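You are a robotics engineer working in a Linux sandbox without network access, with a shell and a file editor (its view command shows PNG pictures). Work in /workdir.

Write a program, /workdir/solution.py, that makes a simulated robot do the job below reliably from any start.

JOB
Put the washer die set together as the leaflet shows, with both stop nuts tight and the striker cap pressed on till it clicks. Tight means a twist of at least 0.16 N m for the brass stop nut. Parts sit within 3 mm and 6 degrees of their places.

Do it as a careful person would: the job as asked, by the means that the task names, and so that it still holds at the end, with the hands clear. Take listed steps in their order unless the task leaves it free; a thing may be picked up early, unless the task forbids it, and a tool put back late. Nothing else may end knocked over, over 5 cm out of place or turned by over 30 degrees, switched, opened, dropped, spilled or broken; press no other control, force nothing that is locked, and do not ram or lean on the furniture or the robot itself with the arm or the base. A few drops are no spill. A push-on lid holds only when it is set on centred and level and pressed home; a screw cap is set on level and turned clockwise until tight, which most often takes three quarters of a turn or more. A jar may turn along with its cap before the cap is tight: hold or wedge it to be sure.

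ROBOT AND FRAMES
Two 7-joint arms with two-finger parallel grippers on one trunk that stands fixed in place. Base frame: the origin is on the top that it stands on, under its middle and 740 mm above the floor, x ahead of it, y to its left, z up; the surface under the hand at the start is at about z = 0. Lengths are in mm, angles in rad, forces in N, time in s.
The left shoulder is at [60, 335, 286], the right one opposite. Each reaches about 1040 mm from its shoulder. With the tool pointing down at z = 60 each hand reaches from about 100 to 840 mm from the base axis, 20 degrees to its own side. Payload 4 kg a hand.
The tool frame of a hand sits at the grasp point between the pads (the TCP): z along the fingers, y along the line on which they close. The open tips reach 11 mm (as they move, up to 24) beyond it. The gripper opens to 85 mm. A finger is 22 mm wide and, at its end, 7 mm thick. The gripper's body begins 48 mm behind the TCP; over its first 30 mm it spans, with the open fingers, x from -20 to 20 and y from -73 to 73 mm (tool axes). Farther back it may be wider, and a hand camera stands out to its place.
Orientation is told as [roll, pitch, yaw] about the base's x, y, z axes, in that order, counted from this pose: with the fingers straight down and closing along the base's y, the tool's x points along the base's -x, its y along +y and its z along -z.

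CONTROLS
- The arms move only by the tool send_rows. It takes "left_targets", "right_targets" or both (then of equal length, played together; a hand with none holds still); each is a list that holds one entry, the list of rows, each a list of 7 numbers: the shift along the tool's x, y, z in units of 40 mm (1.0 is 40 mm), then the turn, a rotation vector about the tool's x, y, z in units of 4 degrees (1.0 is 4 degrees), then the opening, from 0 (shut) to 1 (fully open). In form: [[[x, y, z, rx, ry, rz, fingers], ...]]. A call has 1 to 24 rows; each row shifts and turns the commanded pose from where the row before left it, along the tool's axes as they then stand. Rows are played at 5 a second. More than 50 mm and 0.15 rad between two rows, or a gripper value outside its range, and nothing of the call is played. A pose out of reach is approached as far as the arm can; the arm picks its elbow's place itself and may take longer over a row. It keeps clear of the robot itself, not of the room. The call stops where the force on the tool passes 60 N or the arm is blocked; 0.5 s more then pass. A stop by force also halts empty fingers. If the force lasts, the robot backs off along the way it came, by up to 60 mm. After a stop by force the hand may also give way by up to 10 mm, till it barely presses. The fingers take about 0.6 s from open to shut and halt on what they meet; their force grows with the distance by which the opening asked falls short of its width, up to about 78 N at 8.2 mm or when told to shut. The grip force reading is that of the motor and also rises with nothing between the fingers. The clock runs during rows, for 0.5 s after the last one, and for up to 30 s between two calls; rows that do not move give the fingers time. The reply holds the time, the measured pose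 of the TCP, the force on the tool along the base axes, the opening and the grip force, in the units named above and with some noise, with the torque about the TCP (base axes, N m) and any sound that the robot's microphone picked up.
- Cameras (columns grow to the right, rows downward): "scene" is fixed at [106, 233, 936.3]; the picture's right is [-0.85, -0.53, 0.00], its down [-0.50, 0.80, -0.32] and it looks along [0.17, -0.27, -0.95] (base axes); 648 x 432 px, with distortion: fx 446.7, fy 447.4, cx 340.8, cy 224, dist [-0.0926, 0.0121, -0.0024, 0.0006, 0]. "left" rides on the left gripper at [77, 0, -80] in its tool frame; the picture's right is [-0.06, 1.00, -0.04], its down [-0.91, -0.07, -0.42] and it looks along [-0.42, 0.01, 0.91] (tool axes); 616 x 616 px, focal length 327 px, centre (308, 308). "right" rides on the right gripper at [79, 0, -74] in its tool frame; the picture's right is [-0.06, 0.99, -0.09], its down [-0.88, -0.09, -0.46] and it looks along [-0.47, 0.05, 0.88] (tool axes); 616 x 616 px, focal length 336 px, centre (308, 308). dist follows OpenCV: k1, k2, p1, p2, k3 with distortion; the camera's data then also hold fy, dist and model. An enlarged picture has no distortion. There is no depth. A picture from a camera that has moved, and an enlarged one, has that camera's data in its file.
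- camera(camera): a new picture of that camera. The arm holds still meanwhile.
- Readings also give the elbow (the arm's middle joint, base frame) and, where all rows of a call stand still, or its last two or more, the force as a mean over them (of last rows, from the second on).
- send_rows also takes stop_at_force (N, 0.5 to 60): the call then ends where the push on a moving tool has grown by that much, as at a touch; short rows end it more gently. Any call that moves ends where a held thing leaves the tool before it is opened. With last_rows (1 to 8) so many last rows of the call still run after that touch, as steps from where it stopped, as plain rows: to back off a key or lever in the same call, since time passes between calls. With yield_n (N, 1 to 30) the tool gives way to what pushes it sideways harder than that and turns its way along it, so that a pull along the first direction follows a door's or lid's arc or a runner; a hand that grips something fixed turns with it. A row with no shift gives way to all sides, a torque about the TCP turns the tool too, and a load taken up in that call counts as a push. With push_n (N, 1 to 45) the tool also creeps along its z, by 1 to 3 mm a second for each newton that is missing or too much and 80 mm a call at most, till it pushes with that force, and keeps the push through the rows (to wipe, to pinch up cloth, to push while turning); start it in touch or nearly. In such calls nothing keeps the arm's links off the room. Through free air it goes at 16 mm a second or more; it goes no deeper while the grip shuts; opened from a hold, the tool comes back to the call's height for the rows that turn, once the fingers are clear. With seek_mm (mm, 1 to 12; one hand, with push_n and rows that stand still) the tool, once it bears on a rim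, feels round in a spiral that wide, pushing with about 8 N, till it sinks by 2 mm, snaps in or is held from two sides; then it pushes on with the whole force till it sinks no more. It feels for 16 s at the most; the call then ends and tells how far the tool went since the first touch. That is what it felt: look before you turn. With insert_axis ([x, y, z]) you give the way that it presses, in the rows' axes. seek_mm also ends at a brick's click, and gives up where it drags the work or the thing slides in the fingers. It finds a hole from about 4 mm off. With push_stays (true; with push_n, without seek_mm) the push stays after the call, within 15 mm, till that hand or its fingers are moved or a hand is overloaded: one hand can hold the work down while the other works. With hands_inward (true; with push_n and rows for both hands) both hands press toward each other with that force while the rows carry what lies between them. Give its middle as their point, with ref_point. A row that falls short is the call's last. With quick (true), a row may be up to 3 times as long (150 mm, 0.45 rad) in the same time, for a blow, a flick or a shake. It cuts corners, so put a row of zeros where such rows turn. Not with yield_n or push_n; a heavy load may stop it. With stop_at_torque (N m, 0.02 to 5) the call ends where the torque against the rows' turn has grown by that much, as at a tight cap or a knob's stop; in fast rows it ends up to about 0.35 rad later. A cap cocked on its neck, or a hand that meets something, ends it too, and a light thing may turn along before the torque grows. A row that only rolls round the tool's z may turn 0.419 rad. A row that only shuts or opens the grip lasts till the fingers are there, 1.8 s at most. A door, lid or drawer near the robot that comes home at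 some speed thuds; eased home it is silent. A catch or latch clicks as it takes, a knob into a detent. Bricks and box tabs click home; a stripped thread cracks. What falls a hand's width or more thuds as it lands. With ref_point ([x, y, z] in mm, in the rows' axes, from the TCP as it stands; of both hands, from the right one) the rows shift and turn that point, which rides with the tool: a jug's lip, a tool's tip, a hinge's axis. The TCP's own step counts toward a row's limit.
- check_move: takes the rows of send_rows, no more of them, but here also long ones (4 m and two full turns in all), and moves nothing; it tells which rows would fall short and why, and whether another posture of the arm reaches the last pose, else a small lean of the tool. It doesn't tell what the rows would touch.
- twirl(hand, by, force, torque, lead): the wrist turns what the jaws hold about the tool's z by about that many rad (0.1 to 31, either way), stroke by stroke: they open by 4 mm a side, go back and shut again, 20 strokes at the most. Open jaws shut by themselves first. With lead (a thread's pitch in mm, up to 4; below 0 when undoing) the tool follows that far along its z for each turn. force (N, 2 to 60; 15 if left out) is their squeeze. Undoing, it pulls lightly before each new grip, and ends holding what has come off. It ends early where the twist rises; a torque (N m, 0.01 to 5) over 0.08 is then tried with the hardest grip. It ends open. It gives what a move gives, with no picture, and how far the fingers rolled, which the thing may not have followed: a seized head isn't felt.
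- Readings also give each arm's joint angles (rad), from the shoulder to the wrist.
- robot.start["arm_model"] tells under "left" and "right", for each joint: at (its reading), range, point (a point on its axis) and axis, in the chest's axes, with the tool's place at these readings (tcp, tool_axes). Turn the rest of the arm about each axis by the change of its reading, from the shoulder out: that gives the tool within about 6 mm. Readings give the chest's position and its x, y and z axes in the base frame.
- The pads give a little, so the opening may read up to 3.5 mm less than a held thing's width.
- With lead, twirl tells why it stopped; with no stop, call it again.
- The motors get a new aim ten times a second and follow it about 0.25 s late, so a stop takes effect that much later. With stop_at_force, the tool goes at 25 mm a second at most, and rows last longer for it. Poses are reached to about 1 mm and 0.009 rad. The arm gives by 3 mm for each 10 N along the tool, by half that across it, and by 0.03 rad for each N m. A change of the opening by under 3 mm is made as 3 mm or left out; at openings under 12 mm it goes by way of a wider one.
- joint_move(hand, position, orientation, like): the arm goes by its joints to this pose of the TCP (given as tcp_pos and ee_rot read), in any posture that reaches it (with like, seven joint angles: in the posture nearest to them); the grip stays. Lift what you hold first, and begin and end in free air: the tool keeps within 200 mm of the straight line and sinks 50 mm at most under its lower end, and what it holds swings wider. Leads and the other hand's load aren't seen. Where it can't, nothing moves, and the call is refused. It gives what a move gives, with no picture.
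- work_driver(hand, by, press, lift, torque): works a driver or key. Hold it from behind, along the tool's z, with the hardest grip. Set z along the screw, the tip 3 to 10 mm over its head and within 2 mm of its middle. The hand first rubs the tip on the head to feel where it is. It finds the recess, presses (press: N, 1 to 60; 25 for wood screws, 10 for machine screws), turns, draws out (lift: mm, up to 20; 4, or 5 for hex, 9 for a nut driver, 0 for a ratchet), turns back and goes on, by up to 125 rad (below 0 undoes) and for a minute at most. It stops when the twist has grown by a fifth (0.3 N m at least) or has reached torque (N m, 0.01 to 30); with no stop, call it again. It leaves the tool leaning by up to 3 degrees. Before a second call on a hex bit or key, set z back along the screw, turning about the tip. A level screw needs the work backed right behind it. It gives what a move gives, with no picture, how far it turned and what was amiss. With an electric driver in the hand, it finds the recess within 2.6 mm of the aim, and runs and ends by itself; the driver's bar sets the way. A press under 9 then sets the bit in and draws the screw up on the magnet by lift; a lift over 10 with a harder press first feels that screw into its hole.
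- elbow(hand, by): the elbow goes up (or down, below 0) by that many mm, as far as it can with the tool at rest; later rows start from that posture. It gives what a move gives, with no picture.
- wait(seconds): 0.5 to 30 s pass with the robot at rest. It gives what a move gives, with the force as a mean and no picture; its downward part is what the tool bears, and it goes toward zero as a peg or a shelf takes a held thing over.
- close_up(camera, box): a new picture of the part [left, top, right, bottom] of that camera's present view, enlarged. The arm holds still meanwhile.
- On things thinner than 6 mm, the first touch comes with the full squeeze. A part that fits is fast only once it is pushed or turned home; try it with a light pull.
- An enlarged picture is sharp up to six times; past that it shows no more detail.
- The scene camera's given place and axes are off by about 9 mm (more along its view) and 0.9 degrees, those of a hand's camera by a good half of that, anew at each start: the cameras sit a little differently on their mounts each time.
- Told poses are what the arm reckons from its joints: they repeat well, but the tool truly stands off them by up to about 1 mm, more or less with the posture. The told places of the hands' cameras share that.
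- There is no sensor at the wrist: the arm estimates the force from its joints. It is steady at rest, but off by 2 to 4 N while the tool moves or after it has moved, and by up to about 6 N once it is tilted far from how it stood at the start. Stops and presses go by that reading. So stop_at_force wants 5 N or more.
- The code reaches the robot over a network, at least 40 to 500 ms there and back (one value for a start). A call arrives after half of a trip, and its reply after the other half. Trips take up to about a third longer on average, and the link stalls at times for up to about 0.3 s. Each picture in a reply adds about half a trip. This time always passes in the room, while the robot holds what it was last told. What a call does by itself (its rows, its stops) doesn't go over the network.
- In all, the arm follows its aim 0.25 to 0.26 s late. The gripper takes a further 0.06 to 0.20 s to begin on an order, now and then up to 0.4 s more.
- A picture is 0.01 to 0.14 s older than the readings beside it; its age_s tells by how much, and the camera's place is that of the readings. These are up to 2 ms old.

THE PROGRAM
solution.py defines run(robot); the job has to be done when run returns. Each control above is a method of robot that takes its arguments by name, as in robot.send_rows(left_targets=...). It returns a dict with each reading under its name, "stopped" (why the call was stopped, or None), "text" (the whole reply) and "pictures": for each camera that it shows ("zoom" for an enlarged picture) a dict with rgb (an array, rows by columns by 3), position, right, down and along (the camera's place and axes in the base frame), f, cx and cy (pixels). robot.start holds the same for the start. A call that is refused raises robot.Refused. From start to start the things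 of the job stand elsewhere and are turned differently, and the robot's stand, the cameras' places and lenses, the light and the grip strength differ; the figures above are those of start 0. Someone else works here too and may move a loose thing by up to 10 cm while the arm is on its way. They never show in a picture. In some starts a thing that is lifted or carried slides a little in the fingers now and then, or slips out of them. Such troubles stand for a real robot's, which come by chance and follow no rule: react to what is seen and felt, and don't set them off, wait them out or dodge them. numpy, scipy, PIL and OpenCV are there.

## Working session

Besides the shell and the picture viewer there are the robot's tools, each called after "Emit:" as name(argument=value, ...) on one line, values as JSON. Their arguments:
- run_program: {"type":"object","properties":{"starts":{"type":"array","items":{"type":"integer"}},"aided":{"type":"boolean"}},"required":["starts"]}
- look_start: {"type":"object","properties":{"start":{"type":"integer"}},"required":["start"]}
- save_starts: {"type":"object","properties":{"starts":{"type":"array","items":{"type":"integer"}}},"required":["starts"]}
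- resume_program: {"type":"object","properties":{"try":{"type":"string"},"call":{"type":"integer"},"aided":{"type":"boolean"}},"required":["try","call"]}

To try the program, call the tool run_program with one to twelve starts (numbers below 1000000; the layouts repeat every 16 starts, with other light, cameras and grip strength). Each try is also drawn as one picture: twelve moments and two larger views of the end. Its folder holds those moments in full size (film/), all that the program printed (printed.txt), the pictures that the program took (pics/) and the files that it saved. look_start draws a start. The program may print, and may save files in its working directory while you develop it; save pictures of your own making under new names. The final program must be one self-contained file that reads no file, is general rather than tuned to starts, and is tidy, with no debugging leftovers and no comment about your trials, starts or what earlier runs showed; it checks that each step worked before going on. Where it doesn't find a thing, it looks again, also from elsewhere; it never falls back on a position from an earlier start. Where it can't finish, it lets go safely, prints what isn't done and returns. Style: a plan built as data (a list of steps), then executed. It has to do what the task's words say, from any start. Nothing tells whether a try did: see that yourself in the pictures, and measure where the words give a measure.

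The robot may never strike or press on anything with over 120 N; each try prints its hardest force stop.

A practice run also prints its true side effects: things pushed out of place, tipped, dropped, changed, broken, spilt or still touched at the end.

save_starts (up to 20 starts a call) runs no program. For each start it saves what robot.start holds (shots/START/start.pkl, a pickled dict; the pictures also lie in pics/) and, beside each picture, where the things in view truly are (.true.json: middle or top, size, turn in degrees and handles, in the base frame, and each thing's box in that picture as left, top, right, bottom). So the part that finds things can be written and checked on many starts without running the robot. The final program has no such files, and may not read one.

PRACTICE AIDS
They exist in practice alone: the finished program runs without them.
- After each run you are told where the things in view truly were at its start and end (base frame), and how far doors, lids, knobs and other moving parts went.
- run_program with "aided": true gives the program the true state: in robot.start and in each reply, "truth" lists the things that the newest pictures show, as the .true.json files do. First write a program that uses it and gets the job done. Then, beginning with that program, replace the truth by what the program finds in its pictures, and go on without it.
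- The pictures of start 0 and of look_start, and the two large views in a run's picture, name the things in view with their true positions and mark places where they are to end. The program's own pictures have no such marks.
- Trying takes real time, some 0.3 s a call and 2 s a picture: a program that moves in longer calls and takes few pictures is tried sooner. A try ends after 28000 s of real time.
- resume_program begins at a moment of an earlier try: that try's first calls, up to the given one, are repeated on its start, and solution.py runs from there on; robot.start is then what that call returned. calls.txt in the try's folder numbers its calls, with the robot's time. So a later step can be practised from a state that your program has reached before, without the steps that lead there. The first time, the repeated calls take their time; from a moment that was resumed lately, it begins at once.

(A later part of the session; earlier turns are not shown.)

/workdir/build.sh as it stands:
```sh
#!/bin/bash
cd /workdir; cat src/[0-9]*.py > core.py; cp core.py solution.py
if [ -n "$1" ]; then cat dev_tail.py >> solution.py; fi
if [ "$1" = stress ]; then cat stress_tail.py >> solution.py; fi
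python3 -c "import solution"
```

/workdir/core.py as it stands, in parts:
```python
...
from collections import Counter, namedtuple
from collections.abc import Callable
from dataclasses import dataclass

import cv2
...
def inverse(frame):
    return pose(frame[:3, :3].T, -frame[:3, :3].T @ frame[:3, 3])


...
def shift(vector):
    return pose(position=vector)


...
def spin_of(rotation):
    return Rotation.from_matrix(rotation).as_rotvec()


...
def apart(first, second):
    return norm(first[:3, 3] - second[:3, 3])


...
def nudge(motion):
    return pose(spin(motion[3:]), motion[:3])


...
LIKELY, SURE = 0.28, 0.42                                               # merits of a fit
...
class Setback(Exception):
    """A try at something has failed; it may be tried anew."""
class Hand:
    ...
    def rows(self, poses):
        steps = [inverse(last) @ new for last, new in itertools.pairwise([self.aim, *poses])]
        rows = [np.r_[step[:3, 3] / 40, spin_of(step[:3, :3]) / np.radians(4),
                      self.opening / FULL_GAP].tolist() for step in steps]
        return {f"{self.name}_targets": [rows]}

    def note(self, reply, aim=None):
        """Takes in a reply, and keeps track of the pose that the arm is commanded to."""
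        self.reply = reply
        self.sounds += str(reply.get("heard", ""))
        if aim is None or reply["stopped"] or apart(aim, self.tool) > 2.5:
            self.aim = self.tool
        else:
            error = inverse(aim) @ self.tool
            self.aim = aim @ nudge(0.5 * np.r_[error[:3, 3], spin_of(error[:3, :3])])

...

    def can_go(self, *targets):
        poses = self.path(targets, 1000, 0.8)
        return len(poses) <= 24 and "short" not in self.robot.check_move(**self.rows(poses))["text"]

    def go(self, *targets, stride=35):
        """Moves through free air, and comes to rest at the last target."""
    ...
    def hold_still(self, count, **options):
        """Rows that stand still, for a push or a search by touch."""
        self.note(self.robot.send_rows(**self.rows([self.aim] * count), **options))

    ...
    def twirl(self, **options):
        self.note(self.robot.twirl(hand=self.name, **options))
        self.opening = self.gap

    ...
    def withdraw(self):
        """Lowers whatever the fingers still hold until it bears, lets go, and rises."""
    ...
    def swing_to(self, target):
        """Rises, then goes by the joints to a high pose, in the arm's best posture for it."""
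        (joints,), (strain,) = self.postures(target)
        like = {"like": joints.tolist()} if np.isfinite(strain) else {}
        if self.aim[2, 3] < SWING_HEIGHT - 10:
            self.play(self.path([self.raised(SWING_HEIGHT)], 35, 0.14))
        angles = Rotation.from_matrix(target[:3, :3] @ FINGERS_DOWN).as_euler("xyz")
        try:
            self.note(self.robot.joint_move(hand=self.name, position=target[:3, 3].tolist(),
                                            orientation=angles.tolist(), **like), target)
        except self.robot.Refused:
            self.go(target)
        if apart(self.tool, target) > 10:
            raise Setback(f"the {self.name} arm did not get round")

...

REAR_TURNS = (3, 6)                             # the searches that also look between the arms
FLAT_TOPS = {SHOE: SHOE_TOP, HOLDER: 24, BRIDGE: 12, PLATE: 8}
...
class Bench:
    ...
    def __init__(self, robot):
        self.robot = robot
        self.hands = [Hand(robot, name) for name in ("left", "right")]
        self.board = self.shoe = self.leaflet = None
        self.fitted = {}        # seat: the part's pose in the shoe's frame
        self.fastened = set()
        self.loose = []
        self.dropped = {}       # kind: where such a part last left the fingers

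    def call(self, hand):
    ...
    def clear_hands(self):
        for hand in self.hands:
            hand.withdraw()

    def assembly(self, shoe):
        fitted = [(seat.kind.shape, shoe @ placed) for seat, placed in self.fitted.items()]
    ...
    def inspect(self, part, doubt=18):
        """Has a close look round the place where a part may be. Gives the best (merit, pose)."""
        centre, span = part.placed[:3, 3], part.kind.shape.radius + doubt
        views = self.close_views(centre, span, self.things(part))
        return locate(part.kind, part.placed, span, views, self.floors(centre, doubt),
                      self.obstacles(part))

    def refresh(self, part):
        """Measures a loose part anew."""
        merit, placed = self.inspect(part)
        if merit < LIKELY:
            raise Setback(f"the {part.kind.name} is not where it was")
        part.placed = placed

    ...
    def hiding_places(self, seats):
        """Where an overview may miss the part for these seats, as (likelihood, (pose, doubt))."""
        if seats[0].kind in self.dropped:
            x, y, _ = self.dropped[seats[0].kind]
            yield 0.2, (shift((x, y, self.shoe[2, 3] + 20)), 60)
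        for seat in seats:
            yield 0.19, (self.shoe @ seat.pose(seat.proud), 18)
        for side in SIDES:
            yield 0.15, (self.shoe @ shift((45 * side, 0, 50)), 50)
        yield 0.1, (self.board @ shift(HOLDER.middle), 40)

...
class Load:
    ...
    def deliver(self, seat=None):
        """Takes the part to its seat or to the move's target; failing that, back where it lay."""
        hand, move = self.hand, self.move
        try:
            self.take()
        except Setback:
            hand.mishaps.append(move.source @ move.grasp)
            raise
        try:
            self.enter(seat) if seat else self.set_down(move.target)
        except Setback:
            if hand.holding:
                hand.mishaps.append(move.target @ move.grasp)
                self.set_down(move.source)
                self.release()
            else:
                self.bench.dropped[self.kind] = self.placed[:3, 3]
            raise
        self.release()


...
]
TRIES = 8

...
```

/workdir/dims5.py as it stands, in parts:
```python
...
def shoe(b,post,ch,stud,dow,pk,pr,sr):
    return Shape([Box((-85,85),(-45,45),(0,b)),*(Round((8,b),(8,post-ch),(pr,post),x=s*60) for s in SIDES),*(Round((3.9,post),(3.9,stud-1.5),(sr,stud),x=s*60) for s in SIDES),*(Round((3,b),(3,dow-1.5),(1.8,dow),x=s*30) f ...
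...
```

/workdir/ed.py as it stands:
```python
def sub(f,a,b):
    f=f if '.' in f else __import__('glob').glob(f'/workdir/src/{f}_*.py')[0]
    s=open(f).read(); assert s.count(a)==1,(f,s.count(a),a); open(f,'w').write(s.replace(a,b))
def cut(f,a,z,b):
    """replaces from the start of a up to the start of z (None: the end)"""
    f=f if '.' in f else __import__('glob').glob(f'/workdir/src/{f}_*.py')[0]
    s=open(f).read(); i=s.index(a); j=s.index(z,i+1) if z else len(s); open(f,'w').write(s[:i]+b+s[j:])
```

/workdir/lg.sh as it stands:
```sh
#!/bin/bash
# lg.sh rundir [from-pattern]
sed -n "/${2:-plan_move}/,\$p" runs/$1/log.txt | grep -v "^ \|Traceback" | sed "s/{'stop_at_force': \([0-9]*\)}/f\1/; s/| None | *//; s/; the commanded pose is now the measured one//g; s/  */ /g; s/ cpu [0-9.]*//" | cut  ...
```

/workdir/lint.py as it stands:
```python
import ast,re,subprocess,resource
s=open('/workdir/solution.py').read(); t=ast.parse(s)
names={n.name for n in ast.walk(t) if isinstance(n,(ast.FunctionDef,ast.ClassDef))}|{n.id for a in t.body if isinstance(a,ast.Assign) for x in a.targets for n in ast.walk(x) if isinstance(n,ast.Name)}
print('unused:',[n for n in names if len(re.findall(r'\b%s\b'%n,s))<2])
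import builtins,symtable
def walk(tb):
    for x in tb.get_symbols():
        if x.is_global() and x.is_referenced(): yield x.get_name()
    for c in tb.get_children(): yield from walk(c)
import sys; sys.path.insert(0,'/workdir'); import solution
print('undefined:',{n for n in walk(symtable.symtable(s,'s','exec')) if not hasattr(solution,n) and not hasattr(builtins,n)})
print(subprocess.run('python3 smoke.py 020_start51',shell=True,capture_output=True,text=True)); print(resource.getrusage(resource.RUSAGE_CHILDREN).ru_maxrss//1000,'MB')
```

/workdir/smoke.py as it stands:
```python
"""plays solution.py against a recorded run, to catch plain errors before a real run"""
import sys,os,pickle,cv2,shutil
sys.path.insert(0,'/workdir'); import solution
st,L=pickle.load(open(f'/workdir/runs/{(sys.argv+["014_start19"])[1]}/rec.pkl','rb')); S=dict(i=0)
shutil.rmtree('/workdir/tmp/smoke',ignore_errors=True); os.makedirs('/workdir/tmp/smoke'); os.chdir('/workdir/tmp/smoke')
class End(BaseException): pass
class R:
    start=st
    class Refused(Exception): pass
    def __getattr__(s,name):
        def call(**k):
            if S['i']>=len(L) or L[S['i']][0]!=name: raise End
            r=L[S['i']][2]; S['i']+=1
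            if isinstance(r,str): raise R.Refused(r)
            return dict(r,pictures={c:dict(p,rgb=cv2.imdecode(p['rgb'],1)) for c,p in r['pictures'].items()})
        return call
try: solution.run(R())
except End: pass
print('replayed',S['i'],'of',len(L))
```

```bash
cd /workdir && cat > tmp/x.py <<'E'
from ed import *
sub('1','''from collections.abc import Callable
''','''from collections.abc import Callable
from contextlib import suppress
''')
cut('4','''    def note(self, reply, aim=None):''','''    def can_go(''','''    def order(self, control, aim=None, **arguments):
        """Calls a control, and keeps track of the pose that the arm is commanded to."""
        try:
            self.reply = control(**arguments)
        except self.robot.Refused as refusal:
            raise Setback(f"the {self.name} arm refused: {refusal}") from refusal
        self.sounds += str(self.reply.get("heard", ""))
        if aim is None or self.reply["stopped"] or apart(aim, self.tool) > 2.5:
            self.aim = self.tool
        else:
            error = inverse(aim) @ self.tool
            self.aim = aim @ nudge(0.5 * np.r_[error[:3, 3], spin_of(error[:3, :3])])

    def play(self, poses, **options):
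        """Sends the poses as rows. Gives the reason if the arm stopped on the way."""
        for first in range(0, len(poses), 24):
            batch = poses[first:first + 24]
            self.order(self.robot.send_rows, batch[-1], **self.rows(batch), **options)
            if self.reply["stopped"]:
                break
        return self.reply["stopped"]

''')
sub('4','''self.note(self.robot.send_rows(**self.rows([self.aim] * count), **options))''','''self.order(self.robot.send_rows, **self.rows([self.aim] * count), **options)''')
sub('4','''self.note(self.robot.twirl(hand=self.name, **options))''','''self.order(self.robot.twirl, hand=self.name, **options)''')
sub('4','''            self.note(self.robot.joint_move(hand=self.name, position=target[:3, 3].tolist(),
                                            orientation=angles.tolist(), **like), target)
        except self.robot.Refused:
            self.go(target)
''','''            self.order(self.robot.joint_move, target, hand=self.name,
                       position=target[:3, 3].tolist(), orientation=angles.tolist(), **like)
        except Setback:
            if not self.can_go(target):
                raise
            self.go(target)
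''')
sub('6','''REAR_TURNS = (3, 6)                             # the searches that also look between the arms''',
        '''REAR_TURNS = (2, 5, 8, 11)                      # the searches that also look between the arms''')
sub('6','''        self.dropped = {}       # kind: where such a part last left the fingers
''','''        self.last_seen = {}     # kind: where such a part was last seen, or left the fingers
''')
sub('6','''        for hand in self.hands:
            hand.withdraw()
''','''        for hand in self.hands:
            with suppress(Setback):
                hand.withdraw()
''')
sub('6','''        merit, placed = self.inspect(part)
        if merit < LIKELY:''','''        self.last_seen[part.kind] = part.placed[:3, 3]
        merit, placed = self.inspect(part)
        if merit < LIKELY:''')
sub('6','''        if seats[0].kind in self.dropped:
            x, y, _ = self.dropped[seats[0].kind]
            yield 0.2, (shift((x, y, self.shoe[2, 3] + 20)), 60)''','''        if seats[0].kind in self.last_seen:
            x, y, _ = self.last_seen[seats[0].kind]
            yield 0.2, (shift((x, y, self.shoe[2, 3] + 20)), 70)''')
sub('7','''self.bench.dropped[self.kind]''','''self.bench.last_seen[self.kind]''')
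sub('7','''TRIES = 8''','''TRIES = 12''')
E
python3 - < tmp/x.py && grep -n "note(\|dropped\|Refused" src/*.py; ./build.sh && python3 lint.py && python3 t_plan.py
```

```text
src/4_arm.py:113:        except self.robot.Refused as refusal:
src/7_job.py:361:        except (Setback, robot.Refused) as setback:
unused: ['run']
undefined: {'side'}
CompletedProcess(args='python3 smoke.py 020_start51', returncode=0, stdout='set the stripper bridge on its dowels: the left hand fell short\nreplayed 115 of 517\n', stderr='')
378 MB
0 punch plate t0 None 1.0s
DRAG 9s
7 die spring t90 None 1.4s
    reloc right c6.2 o18 w59 z-0.0 p90 lean15 yaw5 at [217  -9  28] -> lean0 yaw-90 at [249 208  40]
7 die spring t90 left c5.0 o18 w29 z31.0 p60 lean30 yaw-0 at [280 208  37] -> lean60 yaw-109 at [387 132  93] 1.1s
7 blanking punch t86 None 0.8s
    reloc left c6.3 o13 w72 z-0.0 p90 lean4 yaw176 at [315  44  35] -> lean0 yaw-180 at [ 293 -133   37]
7 blanking punch t90 right c6.1 o18 w30 z44.4 p30 lean60 yaw-90 at [ 293 -178   32] -> lean30 yaw-19 at [370  62 133] 0.4s
7 stop nut t90 None 0.3s
    reloc right c6.2 o18 w18 z-0.0 p90 lean15 yaw-175 at [218  -9  32] -> lean0 yaw-180 at [235 192  45]
7 stop nut t90 left c6.2 o18 w30 z18.4 p30 lean60 yaw-90 at [235 174  31] -> lean30 yaw-139 at [388 124 136] 0.3s
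7 stop nut t90 None 0.2s
    reloc right c3.5 o18 w30 z7.0 p90 lean0 yaw5 at [210 -10  28] -> lean0 yaw180 at [242 192  39]
7 stop nut t90 None 0.3s
    reloc left c5.4 o18 w30 z17.6 p45 lean45 yaw-0 at [253 192  35] -> lean45 yaw-135 at [281 294  35]
7 stop nut t0 left c2.1 o18 w30 z19.2 p15 lean15 yaw165 at [277 284  37] -> lean15 yaw176 at [386 119 137] 0.2s
7 blanking punch t180 None 0.2s
    reloc right c6.9 o18 w30 z12.0 p120 lean60 yaw-55 at [ 338 -162   32] -> lean30 yaw135 at [ 431 -248   26]
7 blanking punch t90 None 0.6s
    reloc right c4.2 o18 w30 z15.3 p105 lean15 yaw135 at [ 428 -245   27] -> lean15 yaw180 at [ 424 -256   27]
7 blanking punch t90 None 0.6s
    reloc left c7.6 o18 w30 z43.0 p60 lean30 yaw-0 at [ 396 -256   26] -> lean60 yaw75 at [ 443 -242   75]
7 blanking punch t0 right c1.0 o18 w30 z45.5 p0 lean0 yaw90 at [ 439 -256   78] -> lean0 yaw-94 at [378  59 134] 0.0s
7 punch plate t0 None 0.6s
DRAG 6s
0 striker cap t21 right c1.4 o18 w39 z8.3 p15 lean6 yaw6 at [499 -77  26] -> lean15 yaw173 at [359 -19 139] 0.3s
11 blanking punch t82 None 0.6s
    reloc right c3.3 o18 w30 z33.0 p90 lean8 yaw-2 at [ 550 -145   28] -> lean0 yaw-135 at [421 104  35]
11 blanking punch t90 None 0.7s
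    reloc left c6.3 o18 w30 z43.0 p60 lean30 yaw-135 at [414  97  33] -> lean60 yaw-105 at [448 142  82]
11 blanking punch t0 left c1.0 o18 w30 z45.5 p0 lean0 yaw-105 at [445 128  85] -> lean0 yaw-3 at [394 -64 129] 0.0s
6 punch plate t24 left c3.9 o18 w48 z20.1 p15 lean28 yaw-170 at [225 310  31] -> lean15 yaw90 at [361  60 119] 0.3s
13 die spring t90 left c6.0 o18 w29 z38.6 p45 lean45 yaw-6 at [147 244  20] -> lean45 yaw-111 at [371  51  98] 1.3s
7 stop nut t180 None 0.1s
    reloc right c7.3 o18 w30 z-15.0 p120 lean60 yaw-45 at [ 310 -110   32] -> lean30 yaw135 at [ 434 -253   25]
7 stop nut t90 None 0.3s
    reloc right c4.0 o18 w30 z-5.7 p105 lean15 yaw-45 at [ 427 -247   27] -> lean15 yaw-45 at [ 479 -332   27]
7 stop nut t90 right c6.6 o18 w30 z18.4 p30 lean60 yaw135 at [ 462 -315   19] -> lean30 yaw131 at [387 113 136] 0.2s
7 stripper bridge t180 None 0.2s
    reloc right c10.3 o9 w76 z-8.5 p120 lean60 yaw-90 at [ 300 -106   29] -> lean30 yaw135 at [ 431 -278   25]
7 stripper bridge t90 None 0.5s
    reloc right c7.6 o9 w76 z8.5 p60 lean30 yaw-45 at [ 420 -266   25] -> lean60 yaw-45 at [ 315 -166   29]
7 stripper bridge t0 right c1.8 o18 w44 z21.0 p0 lean0 yaw-135 at [ 311 -162   41] -> lean0 yaw-94 at [378  59  65] 0.1s
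7 die ring t90 None 0.9s
    reloc right c5.6 o18 w39 z17.0 p60 lean33 yaw-90 at [296 -83  42] -> lean60 yaw-75 at [ 426 -256   24]
7 die ring t0 right c1.7 o18 w39 z23.1 p0 lean0 yaw-60 at [ 423 -243   31] -> lean0 yaw-124 at [378  59  57] 1.2s
7 striker cap t180 None 0.1s
    reloc right c6.9 o18 w39 z-18.5 p120 lean60 yaw-45 at [ 309 -109   38] -> lean30 yaw135 at [ 436 -256   29]
7 striker cap t90 right c6.0 o18 w39 z7.6 p30 lean60 yaw135 at [ 418 -237   24] -> lean30 yaw131 at [383  53 135] 0.3s
```

```bash
cd /workdir && ./build.sh dev && cp core.py tmp/core024.py && python3 smoke.py 020_start51 && awk 'length>100' core.py
```

```text
set the stripper bridge on its dowels: the left hand fell short
replayed 115 of 517
```

Emit:
run_program(starts=[102,109,111,112,113,114,115,116,121,123])

```text
start 102: the program ran to its end; ended at 4294 s after 938 calls; force stops 0; side effects: none; picture: runs/024_start102/film.png
truly, at the start (base frame, mm): die shoe middle [361.0, 64.0, 65.0], turned -90.0 degrees; die ring middle [477.0, -98.0, 18.0], turned -46.0 degrees; yellow stripper bridge middle [368.0, 268.0, 19.0], turned -92.0 degrees; blue die spring middle [292.0, 172.0, 37.0], turned -98.0 degrees; blue die spring middle [146.0, 215.0, 9.0], turned -81.0 degrees; punch plate middle [222.0, 302.0, 13.0], turned -171.0 degrees; blanking punch middle [368.0, -105.0, 43.0], turned -144.0 degrees; red striker cap middle [418.0, 188.0, 18.0], turned -156.0 degrees; brass stop nut middle [260.0, -133.0, 16.0], turned 169.0 degrees; brass stop nut middle [219.0, -222.0, 6.0], turned -3.0 degrees; washer die set leaflet middle [599.0, 65.0, 128.0], turned -84.0 degrees; washer die set kit board middle [335.0, 38.0, 13.0], turned -84.0 degrees
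truly, at the end (base frame, mm): die shoe middle [361.0, 64.0, 65.0], turned -90.0 degrees; die ring middle [361.0, 64.0, 32.0], turned 87.0 degrees; yellow stripper bridge middle [361.0, 64.0, 43.0], turned -90.0 degrees; blue die spring middle [361.0, 124.0, 61.0], turned -91.0 degrees; blue die spring middle [63.0, 51.0, 10.0], turned 132.0 degrees; punch plate middle [222.0, 303.0, 13.0], turned -172.0 degrees; blanking punch middle [368.0, -105.0, 43.0], turned -144.0 degrees; red striker cap middle [418.0, 188.0, 18.0], turned -156.0 degrees; brass stop nut middle [260.0, -133.0, 16.0], turned 169.0 degrees; brass stop nut middle [219.0, -222.0, 6.0], turned -3.0 degrees; washer die set leaflet middle [599.0, 65.0, 128.0], turned -84.0 degrees; washer die set kit board middle [335.0, 38.0, 13.0], turned -84.0 degrees
slip the second spring on its post: the left hand was stopped: stopped in row 8 (left hand): the held thing left the tool; the commanded pose is now the measured one
slip the second spring on its post: no die spring was found
slip the second spring on its post: no die spring was found
slip the second spring on its post: no die spring was found
slip the second spring on its post: no die spring was found
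slip the second spring on its post: no die spring was found
slip the second spring on its post: no die spring was found
slip the second spring on its post: no die spring was found
slip the second spring on its post: no die spring was found
slip the second spring on its post: no die spring was found
slip the second spring on its post: no die spring was found
slip the second spring on its post: no die spring was found
Not done: slip the second spring on its post; slide the punch plate on the posts; set the first stop nut on its stud; screw the first stop nut tight; set the second stop nut on its stud; screw the second stop nut tight; put the punch through the plate; set the striker cap on the punch; press the striker cap home

start 109: the program ran to its end; ended at 1019 s after 279 calls; force stops 0; side effects: none; picture: runs/024_start109/film.png
truly, at the start (base frame, mm): die shoe middle [359.0, -19.0, 64.0], turned 84.0 degrees; die ring middle [385.0, 103.0, 17.0], turned -114.0 degrees; yellow stripper bridge middle [276.0, 118.0, 18.0], turned 112.0 degrees; blue die spring middle [167.0, 132.0, 36.0], turned 163.0 degrees; blue die spring middle [96.0, 243.0, 9.0], turned -100.0 degrees; punch plate middle [170.0, -9.0, 14.0], turned -167.0 degrees; blanking punch middle [337.0, -209.0, 42.0], turned 53.0 degrees; red striker cap middle [284.0, -191.0, 17.0], turned 155.0 degrees; brass stop nut middle [177.0, -177.0, 15.0], turned 131.0 degrees; brass stop nut middle [184.0, -291.0, 7.0], turned -67.0 degrees; washer die set leaflet middle [538.0, -23.0, 127.0], turned -93.0 degrees; washer die set kit board middle [274.0, -8.0, 12.0], turned -93.0 degrees; narrow flattened carton middle [892.0, -531.0, 138.0], turned -93.0 degrees
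truly, at the end (base frame, mm): die shoe middle [359.0, -19.0, 64.0], turned 84.0 degrees; die ring middle [359.0, -19.0, 31.0], turned 83.0 degrees; yellow stripper bridge middle [360.0, -19.0, 42.0], turned 84.0 degrees; blue die spring middle [366.0, 41.0, 60.0], turned -131.0 degrees; blue die spring middle [353.0, -78.0, 60.0], turned -70.0 degrees; punch plate middle [360.0, -19.0, 98.0], turned -96.0 degrees; blanking punch middle [360.0, -19.0, 86.0], turned 147.0 degrees; red striker cap middle [360.0, -19.0, 125.0], turned 123.0 degrees; brass stop nut middle [366.0, 41.0, 116.0], turned 60.0 degrees; brass stop nut middle [353.0, -79.0, 116.0], turned 11.0 degrees; washer die set leaflet middle [538.0, -23.0, 127.0], turned -93.0 degrees; washer die set kit board middle [274.0, -8.0, 12.0], turned -93.0 degrees
The die set is together.

start 111: the program ran to its end; ended at 1255 s after 346 calls; force stops 0; side effects: none; picture: runs/024_start111/film.png
truly, at the start (base frame, mm): die shoe middle [352.0, 154.0, 70.0], turned -77.0 degrees; die ring middle [465.0, 153.0, 23.0], turned 111.0 degrees; yellow stripper bridge middle [367.0, 329.0, 24.0], turned 164.0 degrees; blue die spring middle [280.0, 378.0, 42.0], turned 117.0 degrees; blue die spring middle [369.0, -33.0, 42.0], turned -164.0 degrees; punch plate middle [223.0, 135.0, 20.0], turned 97.0 degrees; blanking punch middle [334.0, 9.0, 48.0], turned 88.0 degrees; red striker cap middle [488.0, 1.0, 23.0], turned 104.0 degrees; brass stop nut middle [456.0, -89.0, 21.0], turned 170.0 degrees; brass stop nut middle [229.0, -137.0, 11.0], turned -18.0 degrees; washer die set kit board middle [342.0, 134.0, 18.0], turned -83.0 degrees; washer die set leaflet middle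 [605.0, 165.0, 133.0], turned -83.0 degrees
truly, at the end (base frame, mm): die shoe middle [353.0, 155.0, 70.0], turned -77.0 degrees; die ring middle [353.0, 154.0, 37.0], turned 104.0 degrees; yellow stripper bridge middle [353.0, 155.0, 48.0], turned 103.0 degrees; blue die spring middle [339.0, 213.0, 66.0], turned 100.0 degrees; blue die spring middle [367.0, 96.0, 66.0], turned -12.0 degrees; punch plate middle [353.0, 155.0, 104.0], turned 103.0 degrees; blanking punch middle [353.0, 155.0, 92.0], turned 23.0 degrees; red striker cap middle [353.0, 155.0, 131.0], turned -129.0 degrees; brass stop nut middle [339.0, 213.0, 121.0], turned -137.0 degrees; brass stop nut middle [367.0, 96.0, 121.0], turned 150.0 degrees; washer die set kit board middle [343.0, 135.0, 18.0], turned -83.0 degrees; washer die set leaflet middle [605.0, 165.0, 133.0], turned -83.0 degrees
lay the die ring in the shoe: the die shoe was not found
The die set is together.

start 112: the program ran to its end; ended at 1082 s after 291 calls; force stops 0; side effects: none; picture: runs/024_start112/film.png
truly, at the start (base frame, mm): die shoe middle [355.0, -19.0, 70.0], turned -82.0 degrees; die ring middle [325.0, 127.0, 23.0], turned 66.0 degrees; yellow stripper bridge middle [382.0, 217.0, 24.0], turned -18.0 degrees; blue die spring middle [204.0, 196.0, 42.0], turned 112.0 degrees; blue die spring middle [346.0, -191.0, 42.0], turned 12.0 degrees; punch plate middle [268.0, -12.0, 20.0], turned 99.0 degrees; blanking punch middle [215.0, 122.0, 48.0], turned 8.0 degrees; red striker cap middle [491.0, -77.0, 19.0], turned -90.0 degrees; brass stop nut middle [395.0, -254.0, 21.0], turned 47.0 degrees; brass stop nut middle [211.0, -223.0, 9.0], turned -69.0 degrees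; washer die set leaflet middle [609.0, 11.0, 132.0], turned -85.0 degrees; washer die set kit board middle [346.0, -13.0, 18.0], turned -85.0 degrees
truly, at the end (base frame, mm): die shoe middle [355.0, -19.0, 70.0], turned -82.0 degrees; die ring middle [354.0, -20.0, 37.0], turned 126.0 degrees; yellow stripper bridge middle [355.0, -20.0, 48.0], turned -82.0 degrees; blue die spring middle [346.0, 40.0, 66.0], turned 146.0 degrees; punch plate middle [355.0, -19.0, 104.0], turned 98.0 degrees; blanking punch middle [355.0, -19.0, 92.0], turned -60.0 degrees; red striker cap middle [355.0, -19.0, 131.0], turned 66.0 degrees; brass stop nut middle [346.0, 40.0, 121.0], turned 2.0 degrees; brass stop nut middle [363.0, -79.0, 121.0], turned -75.0 degrees; washer die set kit board middle [346.0, -13.0, 18.0], turned -85.0 degrees; washer die set leaflet middle [609.0, 11.0, 132.0], turned -85.0 degrees
The die set is together.

start 113: the program ran to its end; ended at 1171 s after 322 calls; force stops 0; side effects: none; picture: runs/024_start113/film.png
truly, at the start (base frame, mm): die shoe middle [372.0, 47.0, 67.0], turned -92.0 degrees; die ring middle [421.0, 182.0, 20.0], turned -173.0 degrees; yellow stripper bridge middle [344.0, 262.0, 21.0], turned -2.0 degrees; blue die spring middle [280.0, 132.0, 39.0], turned -107.0 degrees; blue die spring middle [450.0, 4.0, 39.0], turned 86.0 degrees; punch plate middle [230.0, 5.0, 17.0], turned 101.0 degrees; blanking punch middle [265.0, 229.0, 45.0], turned -177.0 degrees; red striker cap middle [452.0, 57.0, 20.0], turned 162.0 degrees; brass stop nut middle [345.0, -205.0, 18.0], turned 149.0 degrees; brass stop nut middle [208.0, -199.0, 8.0], turned 29.0 degrees; washer die set leaflet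 middle [592.0, 93.0, 129.0], turned -86.0 degrees; washer die set kit board middle [329.0, 50.0, 15.0], turned -85.0 degrees
truly, at the end (base frame, mm): die shoe middle [372.0, 47.0, 67.0], turned -92.0 degrees; die ring middle [372.0, 46.0, 34.0], turned -152.0 degrees; yellow stripper bridge middle [372.0, 46.0, 45.0], turned -92.0 degrees; blue die spring middle [373.0, 106.0, 63.0], turned -100.0 degrees; blue die spring middle [370.0, -14.0, 63.0], turned 69.0 degrees; punch plate middle [372.0, 46.0, 101.0], turned 88.0 degrees; blanking punch middle [373.0, 46.0, 89.0], turned -143.0 degrees; red striker cap middle [373.0, 46.0, 129.0], turned 131.0 degrees; brass stop nut middle [374.0, 107.0, 118.0], turned -73.0 degrees; brass stop nut middle [370.0, -13.0, 118.0], turned 45.0 degrees; washer die set kit board middle [329.0, 50.0, 15.0], turned -85.0 degrees; washer die set leaflet middle [592.0, 93.0, 129.0], turned -86.0 degrees
lay the die ring in the shoe: the left hand was stopped: stopped in row 5 (left hand): the held thing left the tool; the commanded pose is now the measured one
set the stripper bridge on its dowels: the stripper bridge is not where it was
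The die set is together.

start 114: the program ran to its end; ended at 1271 s after 328 calls; force stops 0; side effects: none; picture: runs/024_start114/film.png
truly, at the start (base frame, mm): die shoe middle [358.0, 24.0, 68.0], turned -83.0 degrees; die ring middle [414.0, 186.0, 21.0], turned 39.0 degrees; yellow stripper bridge middle [297.0, 203.0, 22.0], turned 97.0 degrees; blue die spring middle [213.0, -123.0, 40.0], turned 147.0 degrees; blue die spring middle [306.0, 284.0, 40.0], turned -85.0 degrees; punch plate middle [234.0, 37.0, 18.0], turned -107.0 degrees; blanking punch middle [470.0, -152.0, 46.0], turned -68.0 degrees; red striker cap middle [391.0, -208.0, 21.0], turned -85.0 degrees; brass stop nut middle [330.0, -237.0, 19.0], turned -160.0 degrees; brass stop nut middle [177.0, -222.0, 7.0], turned 159.0 degrees; washer die set leaflet middle [590.0, 43.0, 131.0], turned -84.0 degrees; washer die set kit board middle [323.0, 20.0, 16.0], turned -83.0 degrees
truly, at the end (base frame, mm): die shoe middle [358.0, 24.0, 68.0], turned -83.0 degrees; die ring middle [359.0, 23.0, 35.0], turned 96.0 degrees; yellow stripper bridge middle [358.0, 24.0, 46.0], turned 97.0 degrees; blue die spring middle [366.0, -36.0, 64.0], turned 82.0 degrees; blue die spring middle [352.0, 83.0, 64.0], turned -79.0 degrees; punch plate middle [358.0, 24.0, 102.0], turned -83.0 degrees; blanking punch middle [358.0, 24.0, 90.0], turned 106.0 degrees; red striker cap middle [358.0, 24.0, 129.0], turned -98.0 degrees; brass stop nut middle [351.0, 83.0, 120.0], turned -91.0 degrees; brass stop nut middle [365.0, -36.0, 120.0], turned -31.0 degrees; washer die set kit board middle [323.0, 20.0, 16.0], turned -83.0 degrees; washer die set leaflet middle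 [590.0, 43.0, 131.0], turned -84.0 degrees
set the stripper bridge on its dowels: the left hand was stopped: stopped in row 3 (left hand): the held thing left the tool; the commanded pose is now the measured one
set the second stop nut on its stud: the stop nut is not where it was
The die set is together.

start 115: the program ran to its end; ended at 1216 s after 315 calls; force stops 0; side effects: none; picture: runs/024_start115/film.png
truly, at the start (base frame, mm): die shoe middle [435.0, 71.0, 69.0], turned 86.0 degrees; die ring middle [439.0, 257.0, 22.0], turned 170.0 degrees; yellow stripper bridge middle [360.0, 284.0, 23.0], turned 73.0 degrees; blue die spring middle [221.0, 365.0, 29.0], turned 113.0 degrees; blue die spring middle [373.0, 351.0, 41.0], turned -150.0 degrees; punch plate middle [245.0, 187.0, 19.0], turned -66.0 degrees; blanking punch middle [428.0, -123.0, 47.0], turned -115.0 degrees; red striker cap middle [493.0, -102.0, 22.0], turned -110.0 degrees; brass stop nut middle [235.0, -91.0, 10.0], turned -179.0 degrees; brass stop nut middle [292.0, -220.0, 8.0], turned -15.0 degrees; washer die set kit board middle [360.0, 93.0, 17.0], turned -84.0 degrees; washer die set leaflet middle [612.0, 208.0, 132.0], turned -83.0 degrees
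truly, at the end (base frame, mm): die shoe middle [435.0, 71.0, 69.0], turned 86.0 degrees; die ring middle [436.0, 71.0, 36.0], turned -162.0 degrees; yellow stripper bridge middle [436.0, 72.0, 47.0], turned -94.0 degrees; blue die spring middle [431.0, 11.0, 65.0], turned 145.0 degrees; blue die spring middle [439.0, 131.0, 65.0], turned 35.0 degrees; punch plate middle [436.0, 72.0, 103.0], turned -94.0 degrees; red striker cap middle [435.0, 72.0, 130.0], turned -102.0 degrees; brass stop nut middle [439.0, 131.0, 121.0], turned -97.0 degrees; brass stop nut middle [431.0, 11.0, 121.0], turned -104.0 degrees; washer die set kit board middle [360.0, 93.0, 17.0], turned -84.0 degrees; washer die set leaflet middle [612.0, 208.0, 132.0], turned -83.0 degrees
lay the die ring in the shoe: the hands disagree on where the die shoe is
The die set is together.

start 116: the program ran to its end; ended at 1949 s after 546 calls; force stops 1, the hardest at 69 N; side effects: none; picture: runs/024_start116/film.png
truly, at the start (base frame, mm): die shoe middle [404.0, 30.0, 68.0], turned -133.0 degrees; die ring middle [461.0, -162.0, 21.0], turned -153.0 degrees; yellow stripper bridge middle [322.0, 197.0, 22.0], turned -121.0 degrees; blue die spring middle [141.0, 243.0, 12.0], turned -80.0 degrees; blue die spring middle [186.0, 357.0, 12.0], turned -170.0 degrees; punch plate middle [266.0, 36.0, 18.0], turned 97.0 degrees; blanking punch middle [429.0, 159.0, 46.0], turned 48.0 degrees; red striker cap middle [397.0, 248.0, 21.0], turned -102.0 degrees; brass stop nut middle [337.0, -168.0, 19.0], turned 45.0 degrees; brass stop nut middle [266.0, -186.0, 19.0], turned 174.0 degrees; washer die set leaflet middle [608.0, 77.0, 130.0], turned -83.0 degrees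; washer die set kit board middle [346.0, 46.0, 16.0], turned -83.0 degrees
truly, at the end (base frame, mm): die shoe middle [401.0, 37.0, 68.0], turned -136.0 degrees; die ring middle [401.0, 38.0, 35.0], turned -133.0 degrees; yellow stripper bridge middle [402.0, 38.0, 46.0], turned -136.0 degrees; punch plate middle [402.0, 38.0, 102.0], turned -136.0 degrees; blanking punch middle [402.0, 38.0, 90.0], turned 66.0 degrees; red striker cap middle [402.0, 38.0, 129.0], turned 51.0 degrees; brass stop nut middle [444.0, 79.0, 119.0], turned -62.0 degrees; brass stop nut middle [358.0, -4.0, 119.0], turned -46.0 degrees; washer die set leaflet middle [608.0, 77.0, 130.0], turned -83.0 degrees; washer die set kit board middle [345.0, 45.0, 16.0], turned -83.0 degrees
set the stripper bridge on its dowels: the stripper bridge is not where it was
screw the first stop nut tight: the stop nut is not to be seen in its seat
set the second stop nut on its stud: the right hand was stopped: stopped in row 4 (right hand): the held thing left the tool; the commanded pose is now the measured one
set the second stop nut on its stud: the right hand was stopped: stopped in row 5 (right hand): the held thing left the tool; the commanded pose is now the measured one
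set the second stop nut on its stud: the right hand was stopped: stopped in row 5 (right hand): the held thing left the tool; the commanded pose is now the measured one
set the second stop nut on its stud: the right arm did not get round
The die set is together.

start 121: the program ran to its end; ended at 1105 s after 295 calls; force stops 0; side effects: none; picture: runs/024_start121/film.png
truly, at the start (base frame, mm): die shoe middle [364.0, -33.0, 60.0], turned -73.0 degrees; die ring middle [387.0, 151.0, 13.0], turned 56.0 degrees; yellow stripper bridge middle [312.0, 154.0, 14.0], turned 173.0 degrees; blue die spring middle [311.0, 299.0, 4.0], turned -1.0 degrees; blue die spring middle [419.0, -240.0, 32.0], turned 148.0 degrees; punch plate middle [212.0, -49.0, 10.0], turned -100.0 degrees; blanking punch middle [281.0, 95.0, 38.0], turned 39.0 degrees; red striker cap middle [334.0, -159.0, 13.0], turned -31.0 degrees; brass stop nut middle [206.0, -162.0, 11.0], turned -175.0 degrees; brass stop nut middle [219.0, -276.0, 11.0], turned -29.0 degrees; washer die set leaflet middle [573.0, -21.0, 123.0], turned -92.0 degrees; washer die set kit board middle [324.0, -22.0, 8.0], turned -91.0 degrees
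truly, at the end (base frame, mm): die shoe middle [364.0, -33.0, 60.0], turned -73.0 degrees; die ring middle [364.0, -33.0, 27.0], turned -48.0 degrees; yellow stripper bridge middle [364.0, -32.0, 38.0], turned -73.0 degrees; blue die spring middle [381.0, -90.0, 56.0], turned -149.0 degrees; blue die spring middle [347.0, 25.0, 56.0], turned -23.0 degrees; punch plate middle [364.0, -32.0, 94.0], turned -73.0 degrees; blanking punch middle [363.0, -32.0, 82.0], turned 135.0 degrees; red striker cap middle [363.0, -32.0, 121.0], turned -115.0 degrees; brass stop nut middle [346.0, 25.0, 112.0], turned 120.0 degrees; brass stop nut middle [381.0, -90.0, 112.0], turned -51.0 degrees; washer die set leaflet middle [573.0, -21.0, 123.0], turned -92.0 degrees; washer die set kit board middle [324.0, -22.0, 8.0], turned -91.0 degrees
The die set is together.

start 123: the program ran to its end; ended at 1564 s after 435 calls; force stops 0; side effects: none; picture: runs/024_start123/film.png
truly, at the start (base frame, mm): die shoe middle [394.0, -65.0, 62.0], turned -93.0 degrees; die ring middle [440.0, -265.0, 15.0], turned -61.0 degrees; yellow stripper bridge middle [439.0, 125.0, 16.0], turned -169.0 degrees; blue die spring middle [383.0, 262.0, 6.0], turned 178.0 degrees; blue die spring middle [306.0, 105.0, 34.0], turned -29.0 degrees; punch plate middle [251.0, -68.0, 12.0], turned -131.0 degrees; blanking punch middle [520.0, -145.0, 7.0], turned 88.0 degrees; red striker cap middle [475.0, -39.0, 15.0], turned -99.0 degrees; brass stop nut middle [380.0, -299.0, 13.0], turned 2.0 degrees; brass stop nut middle [189.0, -272.0, 1.0], turned 18.0 degrees; washer die set leaflet middle [657.0, -73.0, 124.0], turned -93.0 degrees; washer die set kit board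 middle [359.0, -63.0, 10.0], turned -93.0 degrees
truly, at the end (base frame, mm): die shoe middle [393.0, -65.0, 62.0], turned -94.0 degrees; yellow stripper bridge middle [393.0, -65.0, 40.0], turned 86.0 degrees; blue die spring middle [389.0, -126.0, 58.0], turned 79.0 degrees; blue die spring middle [397.0, -5.0, 58.0], turned -50.0 degrees; punch plate middle [392.0, -65.0, 96.0], turned 86.0 degrees; blanking punch middle [393.0, -65.0, 84.0], turned -131.0 degrees; red striker cap middle [393.0, -65.0, 123.0], turned 1.0 degrees; brass stop nut middle [396.0, -5.0, 113.0], turned 2.0 degrees; brass stop nut middle [389.0, -125.0, 113.0], turned -44.0 degrees; washer die set kit board middle [358.0, -63.0, 10.0], turned -93.0 degrees; washer die set leaflet middle [657.0, -73.0, 124.0], turned -93.0 degrees
set the stripper bridge on its dowels: the left hand was stopped: stopped in row 9 (left hand): the held thing left the tool; the commanded pose is now the measured one
slip the first spring on its post: the left hand was stopped: stopped in row 5 (left hand): the held thing left the tool; the commanded pose is now the measured one
put the punch through the plate: the left hand was stopped: stopped in row 12 (left hand): the held thing left the tool; the commanded pose is now the measured one
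The die set is together.
```

```bash
cd /workdir; W=200 ./lg.sh 024_start102 "left the tool" | head -60; grep -n "fit#" runs/024_start111/log.txt | head -5; head -20 runs/024_start111/log.txt | cut -c1-200; head -12 runs/024_start115/log.txt | cut -c1-200
```

```text
[122 296s] send_rows left {} pos [201.7 187.2 202. ] F [-0.6, -1.9, -1.7] gap 20.4 | stopped in row 8 (left hand): the held thing left the tool | heard: thud
[122 296s] PRINT slip the second spring on its post: the left hand was stopped: stopped in row 8 (left hand): the held thing left the tool
[134 316s] fit#23 ranked GROUP q0.62 [361.2 63.8 6.3] t0.0 y-89.8 moved [0.1 0.1 0. ]
[134 316s] fit#24 ranked GROUP q0.62 [361.2 63.8 6.3] t0.0 y-89.8 moved [0.1 0.1 0. ]
[134 316s] fit#25 ranked GROUP q0.62 [361.2 63.8 6.3] t0.0 y-89.8 moved [0.1 0.1 0. ]
[134 316s] fit#26 ranked GROUP q0.62 [361.2 63.8 6.3] t0.0 y-89.8 moved [0.1 0.1 0. ]
[134 316s] fit#27 ranked GROUP q0.62 [361.2 63.8 6.3] t0.0 y-89.8 moved [0.1 0.1 0. ]
[134 316s] fit#28 ranked GROUP q0.62 [361.2 63.8 6.3] t0.0 y-89.8 moved [-2.4 0.1 0. ]
[134 316s] fit#29 ranked GROUP q0.62 [361.2 63.8 6.3] t0.0 y-89.8 moved [-2.4 0.1 0. ]
[134 316s] fit#30 ranked GROUP q0.62 [361.2 63.8 6.3] t0.0 y-89.8 moved [0.1 0.1 0. ]
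[134 316s] fit#31 ranked GROUP q0.50 [361.4 63.6 6.3] t0.0 y-89.3 moved [-2.1 -0.1 0. ]
[134 316s] fit#32 ranked LEAFLET q0.92 [502.5 55. 0.4] t60.0 y-84.1 moved [ 0. -0.1 0.1]
[134 316s] fit#33 ranked LEAFLET q0.92 [502.5 55. 0.4] t60.0 y-84.1 moved [ 0. -0.1 0.1]
[134 316s] fit#34 ranked LEAFLET q0.62 [502.3 56.3 0.7] t60.0 y-83.5 moved [-0.2 3.7 0.4]
[134 316s] fit#35 ranked LEAFLET q0.55 [502.7 53.6 0.4] t60.0 y-84.6 moved [ 0.2 -1.6 0.1]
[134 316s] fit#36 ranked LEAFLET q0.22 [465.5 55.5 0.9] t60.0 y-84.0 moved [ 0.5 -2.1 0.6]
[134 316s] fit#37 ranked LEAFLET q0.34 [465.1 58.2 1.2] t60.0 y-83.6 moved [0.1 3. 0.8]
[134 316s] fit#38 ranked LEAFLET q0.40 [507.6 54.1 0.7] t60.0 y-82.2 moved [0. 1.4 0.4]
[134 316s] fit#39 ranked LEAFLET q0.18 [199.3 69.5 -0.5] t60.0 y-83.8 moved [-0.7 1.9 -0.8]
[134 316s] fit#40 ranked LEAFLET q0.51 [506.5 55.7 -1.7] t60.0 y-85.7 moved [-1. -1.9 -2. ]
[134 316s] sightings die spring ['0.31 [77 66]', '0.08 [ 222 -215]', '0.08 [ 261 -125]', '0.01 [ 96 266]', '0.01 [152 287]']
[134 316s] sightings striker cap ['0.80 [418 187]', '0.11 [ 260 -131]', '0.09 [ 220 -220]', '0.04 [163 263]', '0.01 [644 262]']
[134 316s] sightings stop nut ['0.72 [ 260 -132]', '0.56 [ 220 -219]', '0.02 [ 281 -123]', '0.01 [265 278]', '0.01 [223 272]']
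[134 316s] sightings punch plate ['0.70 [220 301]', '0.04 [657 365]', '0.03 [121 313]', '0.01 [572 286]']
[134 316s] sightings blanking punch ['0.54 [ 368 -104]', '0.15 [117 303]', '0.03 [643 486]', '0.02 [607 296]']
[139 359s] inspect die spring merit 0.13 [77.3 58. 28.5] t5.1 y86.4 from [77.9 66.1 39. ]
[143 374s] inspect die spring merit 0.02 [ 94. 276.4 38.1] t69.1 y-78.8 from [174.5 183.6 26.3]
[147 403s] inspect die spring merit 0.04 [352.2 45.9 50.9] t73.6 y178.8 from [361.4 3.8 60.3]
[151 437s] inspect die spring merit 0.07 [359.5 117.2 65. ] t14.0 y-93.0 from [361. 108.8 56.3]
[155 444s] inspect die spring merit 0.04 [419.1 -69.4 61.9] t41.4 y114.9 from [361.3 18.8 56.3]
[160 485s] inspect die spring merit 0.01 [ 491.7 -142.3 37.2] t16.7 y-59.2 from [ 422.6 -103.6 18.3]
[164 515s] inspect die spring merit 0.05 [ 216.9 -213.9 38.5] t18.6 y175.7 from [ 222.5 -215.3 30.9]
[168 546s] inspect die spring merit 0.06 [ 261.9 -136.5 43.1] t13.7 y17.5 from [ 261.6 -125.9 38.9]
[173 580s] inspect die spring merit 0.01 [158.3 302. 36.4] t72.6 y7.8 from [ 96.3 266.8 38.4]
[173 580s] survey cap[418 187 19] nut[ 260 -132 17] nut[ 220 -219 11] plate[220 301 13] punch[ 368 -104 43]
[173 580s] PRINT slip the second spring on its post: no die spring was found
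[184 616s] fit#50 ranked GROUP q0.61 [360.9 64.2 6.3] t0.0 y-89.7 moved [-0.3 0.4 0. ]
[184 616s] fit#51 ranked GROUP q0.61 [360.9 64.2 6.3] t0.0 y-89.7 moved [-0.3 0.4 0. ]
[184 616s] fit#52 ranked GROUP q0.61 [360.9 64.2 6.3] t0.0 y-89.7 moved [-0.3 0.4 0. ]
[184 616s] fit#53 ranked GROUP q0.61 [360.9 64.2 6.3] t0.0 y-89.7 moved [-0.3 0.4 0. ]
[184 616s] fit#54 ranked GROUP q0.61 [360.9 64.2 6.3] t0.0 y-89.7 moved [2.2 0.4 0. ]
[184 616s] fit#55 ranked GROUP q0.61 [360.9 64.2 6.3] t0.0 y-89.7 moved [-0.3 0.4 0. ]
[184 616s] fit#56 ranked GROUP q0.61 [360.9 64.2 6.3] t0.0 y-89.7 moved [-0.3 0.4 0. ]
[184 616s] fit#57 ranked GROUP q0.61 [360.9 64.2 6.3] t0.0 y-89.7 moved [2.2 0.4 0. ]
[184 616s] fit#58 ranked GROUP q0.60 [360.8 64.2 6.3] t0.0 y-89.8 moved [2.2 0.4 0. ]
[184 616s] fit#59 ranked LEAFLET q0.88 [502.2 55.3 -0.2] t60.0 y-84.0 moved [-0.4 0.2 -0.6]
[184 616s] fit#60 ranked LEAFLET q0.88 [502.2 55.3 -0.2] t60.0 y-84.0 moved [-0.4 0.2 -0.6]
[184 616s] fit#61 ranked LEAFLET q0.82 [502.1 55.7 -0.2] t60.0 y-83.5 moved [-0.4 0.7 -0.5]
[184 616s] fit#62 ranked LEAFLET q0.54 [467.2 56.4 -0.4] t60.0 y-84.0 moved [-0.4 -1.2 -0.8]
[184 616s] fit#63 ranked LEAFLET q0.79 [502.2 54.7 -0.2] t60.0 y-84.6 moved [-0.3 -0.3 -0.6]
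[184 616s] fit#64 ranked LEAFLET q0.52 [467. 57.4 -0.1] t60.0 y-83.4 moved [-0.6 2.3 -0.5]
[184 616s] fit#65 ranked LEAFLET q0.62 [503.2 56.7 -1.8] t60.0 y-82.9 moved [-1.9 4.2 -2.2]
[184 616s] fit#66 ranked LEAFLET q0.49 [503.8 53.4 -2.3] t60.0 y-85.1 moved [-1.3 -4.1 -2.7]
[184 616s] fit#67 ranked LEAFLET q0.42 [467.3 55.1 -0.4] t60.0 y-84.5 moved [-0.3 -2.5 -0.8]
[184 616s] sightings die spring ['0.12 [80 68]', '0.03 [640 253]', '0.03 [ 377 -110]', '0.02 [-89 43]', '0.01 [ -26 -392]']
[184 616s] sightings striker cap ['0.75 [417 188]', '0.09 [ 259 -132]', '0.04 [70 55]', '0.03 [-90 22]', '0.03 [ 220 -220]']
[184 616s] sightings stop nut ['0.67 [ 259 -132]', '0.60 [ 218 -221]', '0.08 [76 61]', '0.03 [ 262 -109]', '0.03 [ 364 -103]']
[184 616s] sightings punch plate ['0.70 [220 302]', '0.08 [630 343]', '0.04 [650 343]']
[184 616s] sightings blanking punch ['0.44 [ 368 -104]', '0.09 [80 73]', '0.06 [629 487]', '0.02 [ 401 -133]']
[189 657s] inspect die spring merit 0.01 [ 96.2 278.6 33.8] t56.5 y-67.0 from [174.5 183.6 26.3]
1:[15 50s]   fit#1 calibrate_hand SHOE q0.75 [352.9 154.1  11.1] t0.0 y-76.6 moved [-0.  0. -0.]
3:[31 94s]   fit#2 calibrate_hand SHOE q0.05 [552.1  18.7  15.4] t0.0 y-83.1 moved [-0.1  0.1  0. ]
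7:[49 140s]   fit#3 calibrate_hand SHOE q0.76 [353.  154.2  11.3] t0.0 y-76.7 moved [-0.  0. -0.]
9:[65 186s]   fit#4 calibrate_hand SHOE q0.80 [352.7 154.1  11.2] t0.0 y-76.6 moved [ 0. -0. -0.]
11:[65 186s]   fit#5 find_fixtures BOARD q0.55 [343.4 133.8  11.3] t0.0 y-83.5 moved [-2.1 -0.3 -0. ]
[15 50s]   fit#1 calibrate_hand SHOE q0.75 [352.9 154.1  11.1] t0.0 y-76.6 moved [-0.  0. -0.]
[15 50s] calibrate_hand left corr [-6.  -0.2  2.9] [ 0.1 -0.1 -0.5] shoe [352.9 154.1  11.1] t0.0 y-76.6 cpu 3.8
[31 94s]   fit#2 calibrate_hand SHOE q0.05 [552.1  18.7  15.4] t0.0 y-83.1 moved [-0.1  0.1  0. ]
[31 94s] SETBACK in calibrate_hand the die shoe was not found
[31 94s] SETBACK in survey the die shoe was not found
[31 94s] PRINT lay the die ring in the shoe: the die shoe was not found
[49 140s]   fit#3 calibrate_hand SHOE q0.76 [353.  154.2  11.3] t0.0 y-76.7 moved [-0.  0. -0.]
[49 140s] calibrate_hand left corr [-6.2 -0.4  2.6] [ 0.  -0.1 -0.4] shoe [353.  154.2  11.3] t0.0 y-76.7 cpu 4.1
[65 186s]   fit#4 calibrate_hand SHOE q0.80 [352.7 154.1  11.2] t0.0 y-76.6 moved [ 0. -0. -0.]
[65 186s] calibrate_hand right corr [-1.9  0.5  8. ] [-0.   0.2 -0.6] shoe [352.7 154.1  11.2] t0.0 y-76.6 cpu 3.9
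[65 186s]   fit#5 find_fixtures BOARD q0.55 [343.4 133.8  11.3] t0.0 y-83.5 moved [-2.1 -0.3 -0. ]
[65 186s]   fit#6 find_fixtures LEAFLET q0.86 [510.6 152.6   4.3] t60.5 y-83.5 moved [-2.4  0.6  4. ]
[65 186s]   sightings die spring ['0.67 [369 -34]', '0.64 [281 377]']
[65 186s]   sightings striker cap ['0.72 [488   0]', '0.13 [465 151]', '0.08 [457 -88]', '0.07 [ 229 -132]', '0.03 [394 323]']
[65 186s]   sightings stripper bridge ['0.81 [367 328]', '0.09 [219 175]', '0.03 [231  91]', '0.03 [430 -86]']
[65 186s]   sightings stop nut ['0.71 [455 -89]', '0.59 [ 229 -137]', '0.11 [338  -2]', '0.04 [245  69]', '0.04 [214  64]']
[65 186s]   sightings die ring ['0.63 [465 151]', '0.10 [107 283]', '0.07 [ 234 -118]', '0.06 [290 388]', '0.05 [475  23]']
[65 186s]   sightings punch plate ['0.65 [222 134]', '0.02 [648 563]', '0.01 [189 127]']
[65 186s]   sightings blanking punch ['0.48 [334   7]', '0.16 [114 307]', '0.08 [426 -74]', '0.05 [639 569]']
[65 186s] survey spring[369 -34  42] spring[281 377  41] cap[488   0  23] bridge[367 328  22] nut[455 -89  21] nut[ 229 -137   11] ring[465 151  22] plate[222 134  18] punch[334   7  47] cpu 59.8
[17 53s]   fit#1 calibrate_hand SHOE q0.78 [435.   71.2  19.2] t0.0 y-94.2 moved [-0.  0. -0.]
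[17 53s] calibrate_hand left corr [-4.3  2.  12.8] [ 0.5 -0.5  0.1] shoe [435.   71.2  19.2] t0.0 y-94.2 cpu 4.4
[33 101s]   fit#2 calibrate_hand SHOE q0.78 [434.8  71.6   9.9] t0.0 y-93.9 moved [-0. -0. -0.]
[33 101s] calibrate_hand right corr [ 1.6 -1.   3.9] [ 0.2  0.4 -0.3] shoe [434.8  71.6   9.9] t0.0 y-93.9 cpu 4.1
[33 101s] SETBACK in survey the hands disagree on where the die shoe is
[33 101s] PRINT lay the die ring in the shoe: the hands disagree on where the die shoe is
[51 151s]   fit#3 calibrate_hand SHOE q0.76 [435.1  71.2  10.6] t0.0 y-93.9 moved [-0.  0. -0.]
[51 151s] calibrate_hand left corr [-4.9 -1.7 20.8] [ 0.4 -0.5 -0.1] shoe [435.1  71.2  10.6] t0.0 y-93.9 cpu 4.0
[67 198s]   fit#4 calibrate_hand SHOE q0.80 [434.7  71.7   9.7] t0.0 y-93.9 moved [-0.  0. -0.]
[67 198s] calibrate_hand right corr [ 1.6 -0.8  4.1] [ 0.3  0.4 -0.4] shoe [434.7  71.7   9.7] t0.0 y-93.9 cpu 4.0
[67 198s]   fit#5 find_fixtures BOARD q0.58 [360.2  93.7  10.1] t0.0 y-84.0 moved [-1.7  0.4 -0. ]
[67 198s]   fit#6 find_fixtures LEAFLET q0.84 [516.3 196.1   4. ] t60.1 y-82.8 moved [-2.7 -0.9  4.9]
```

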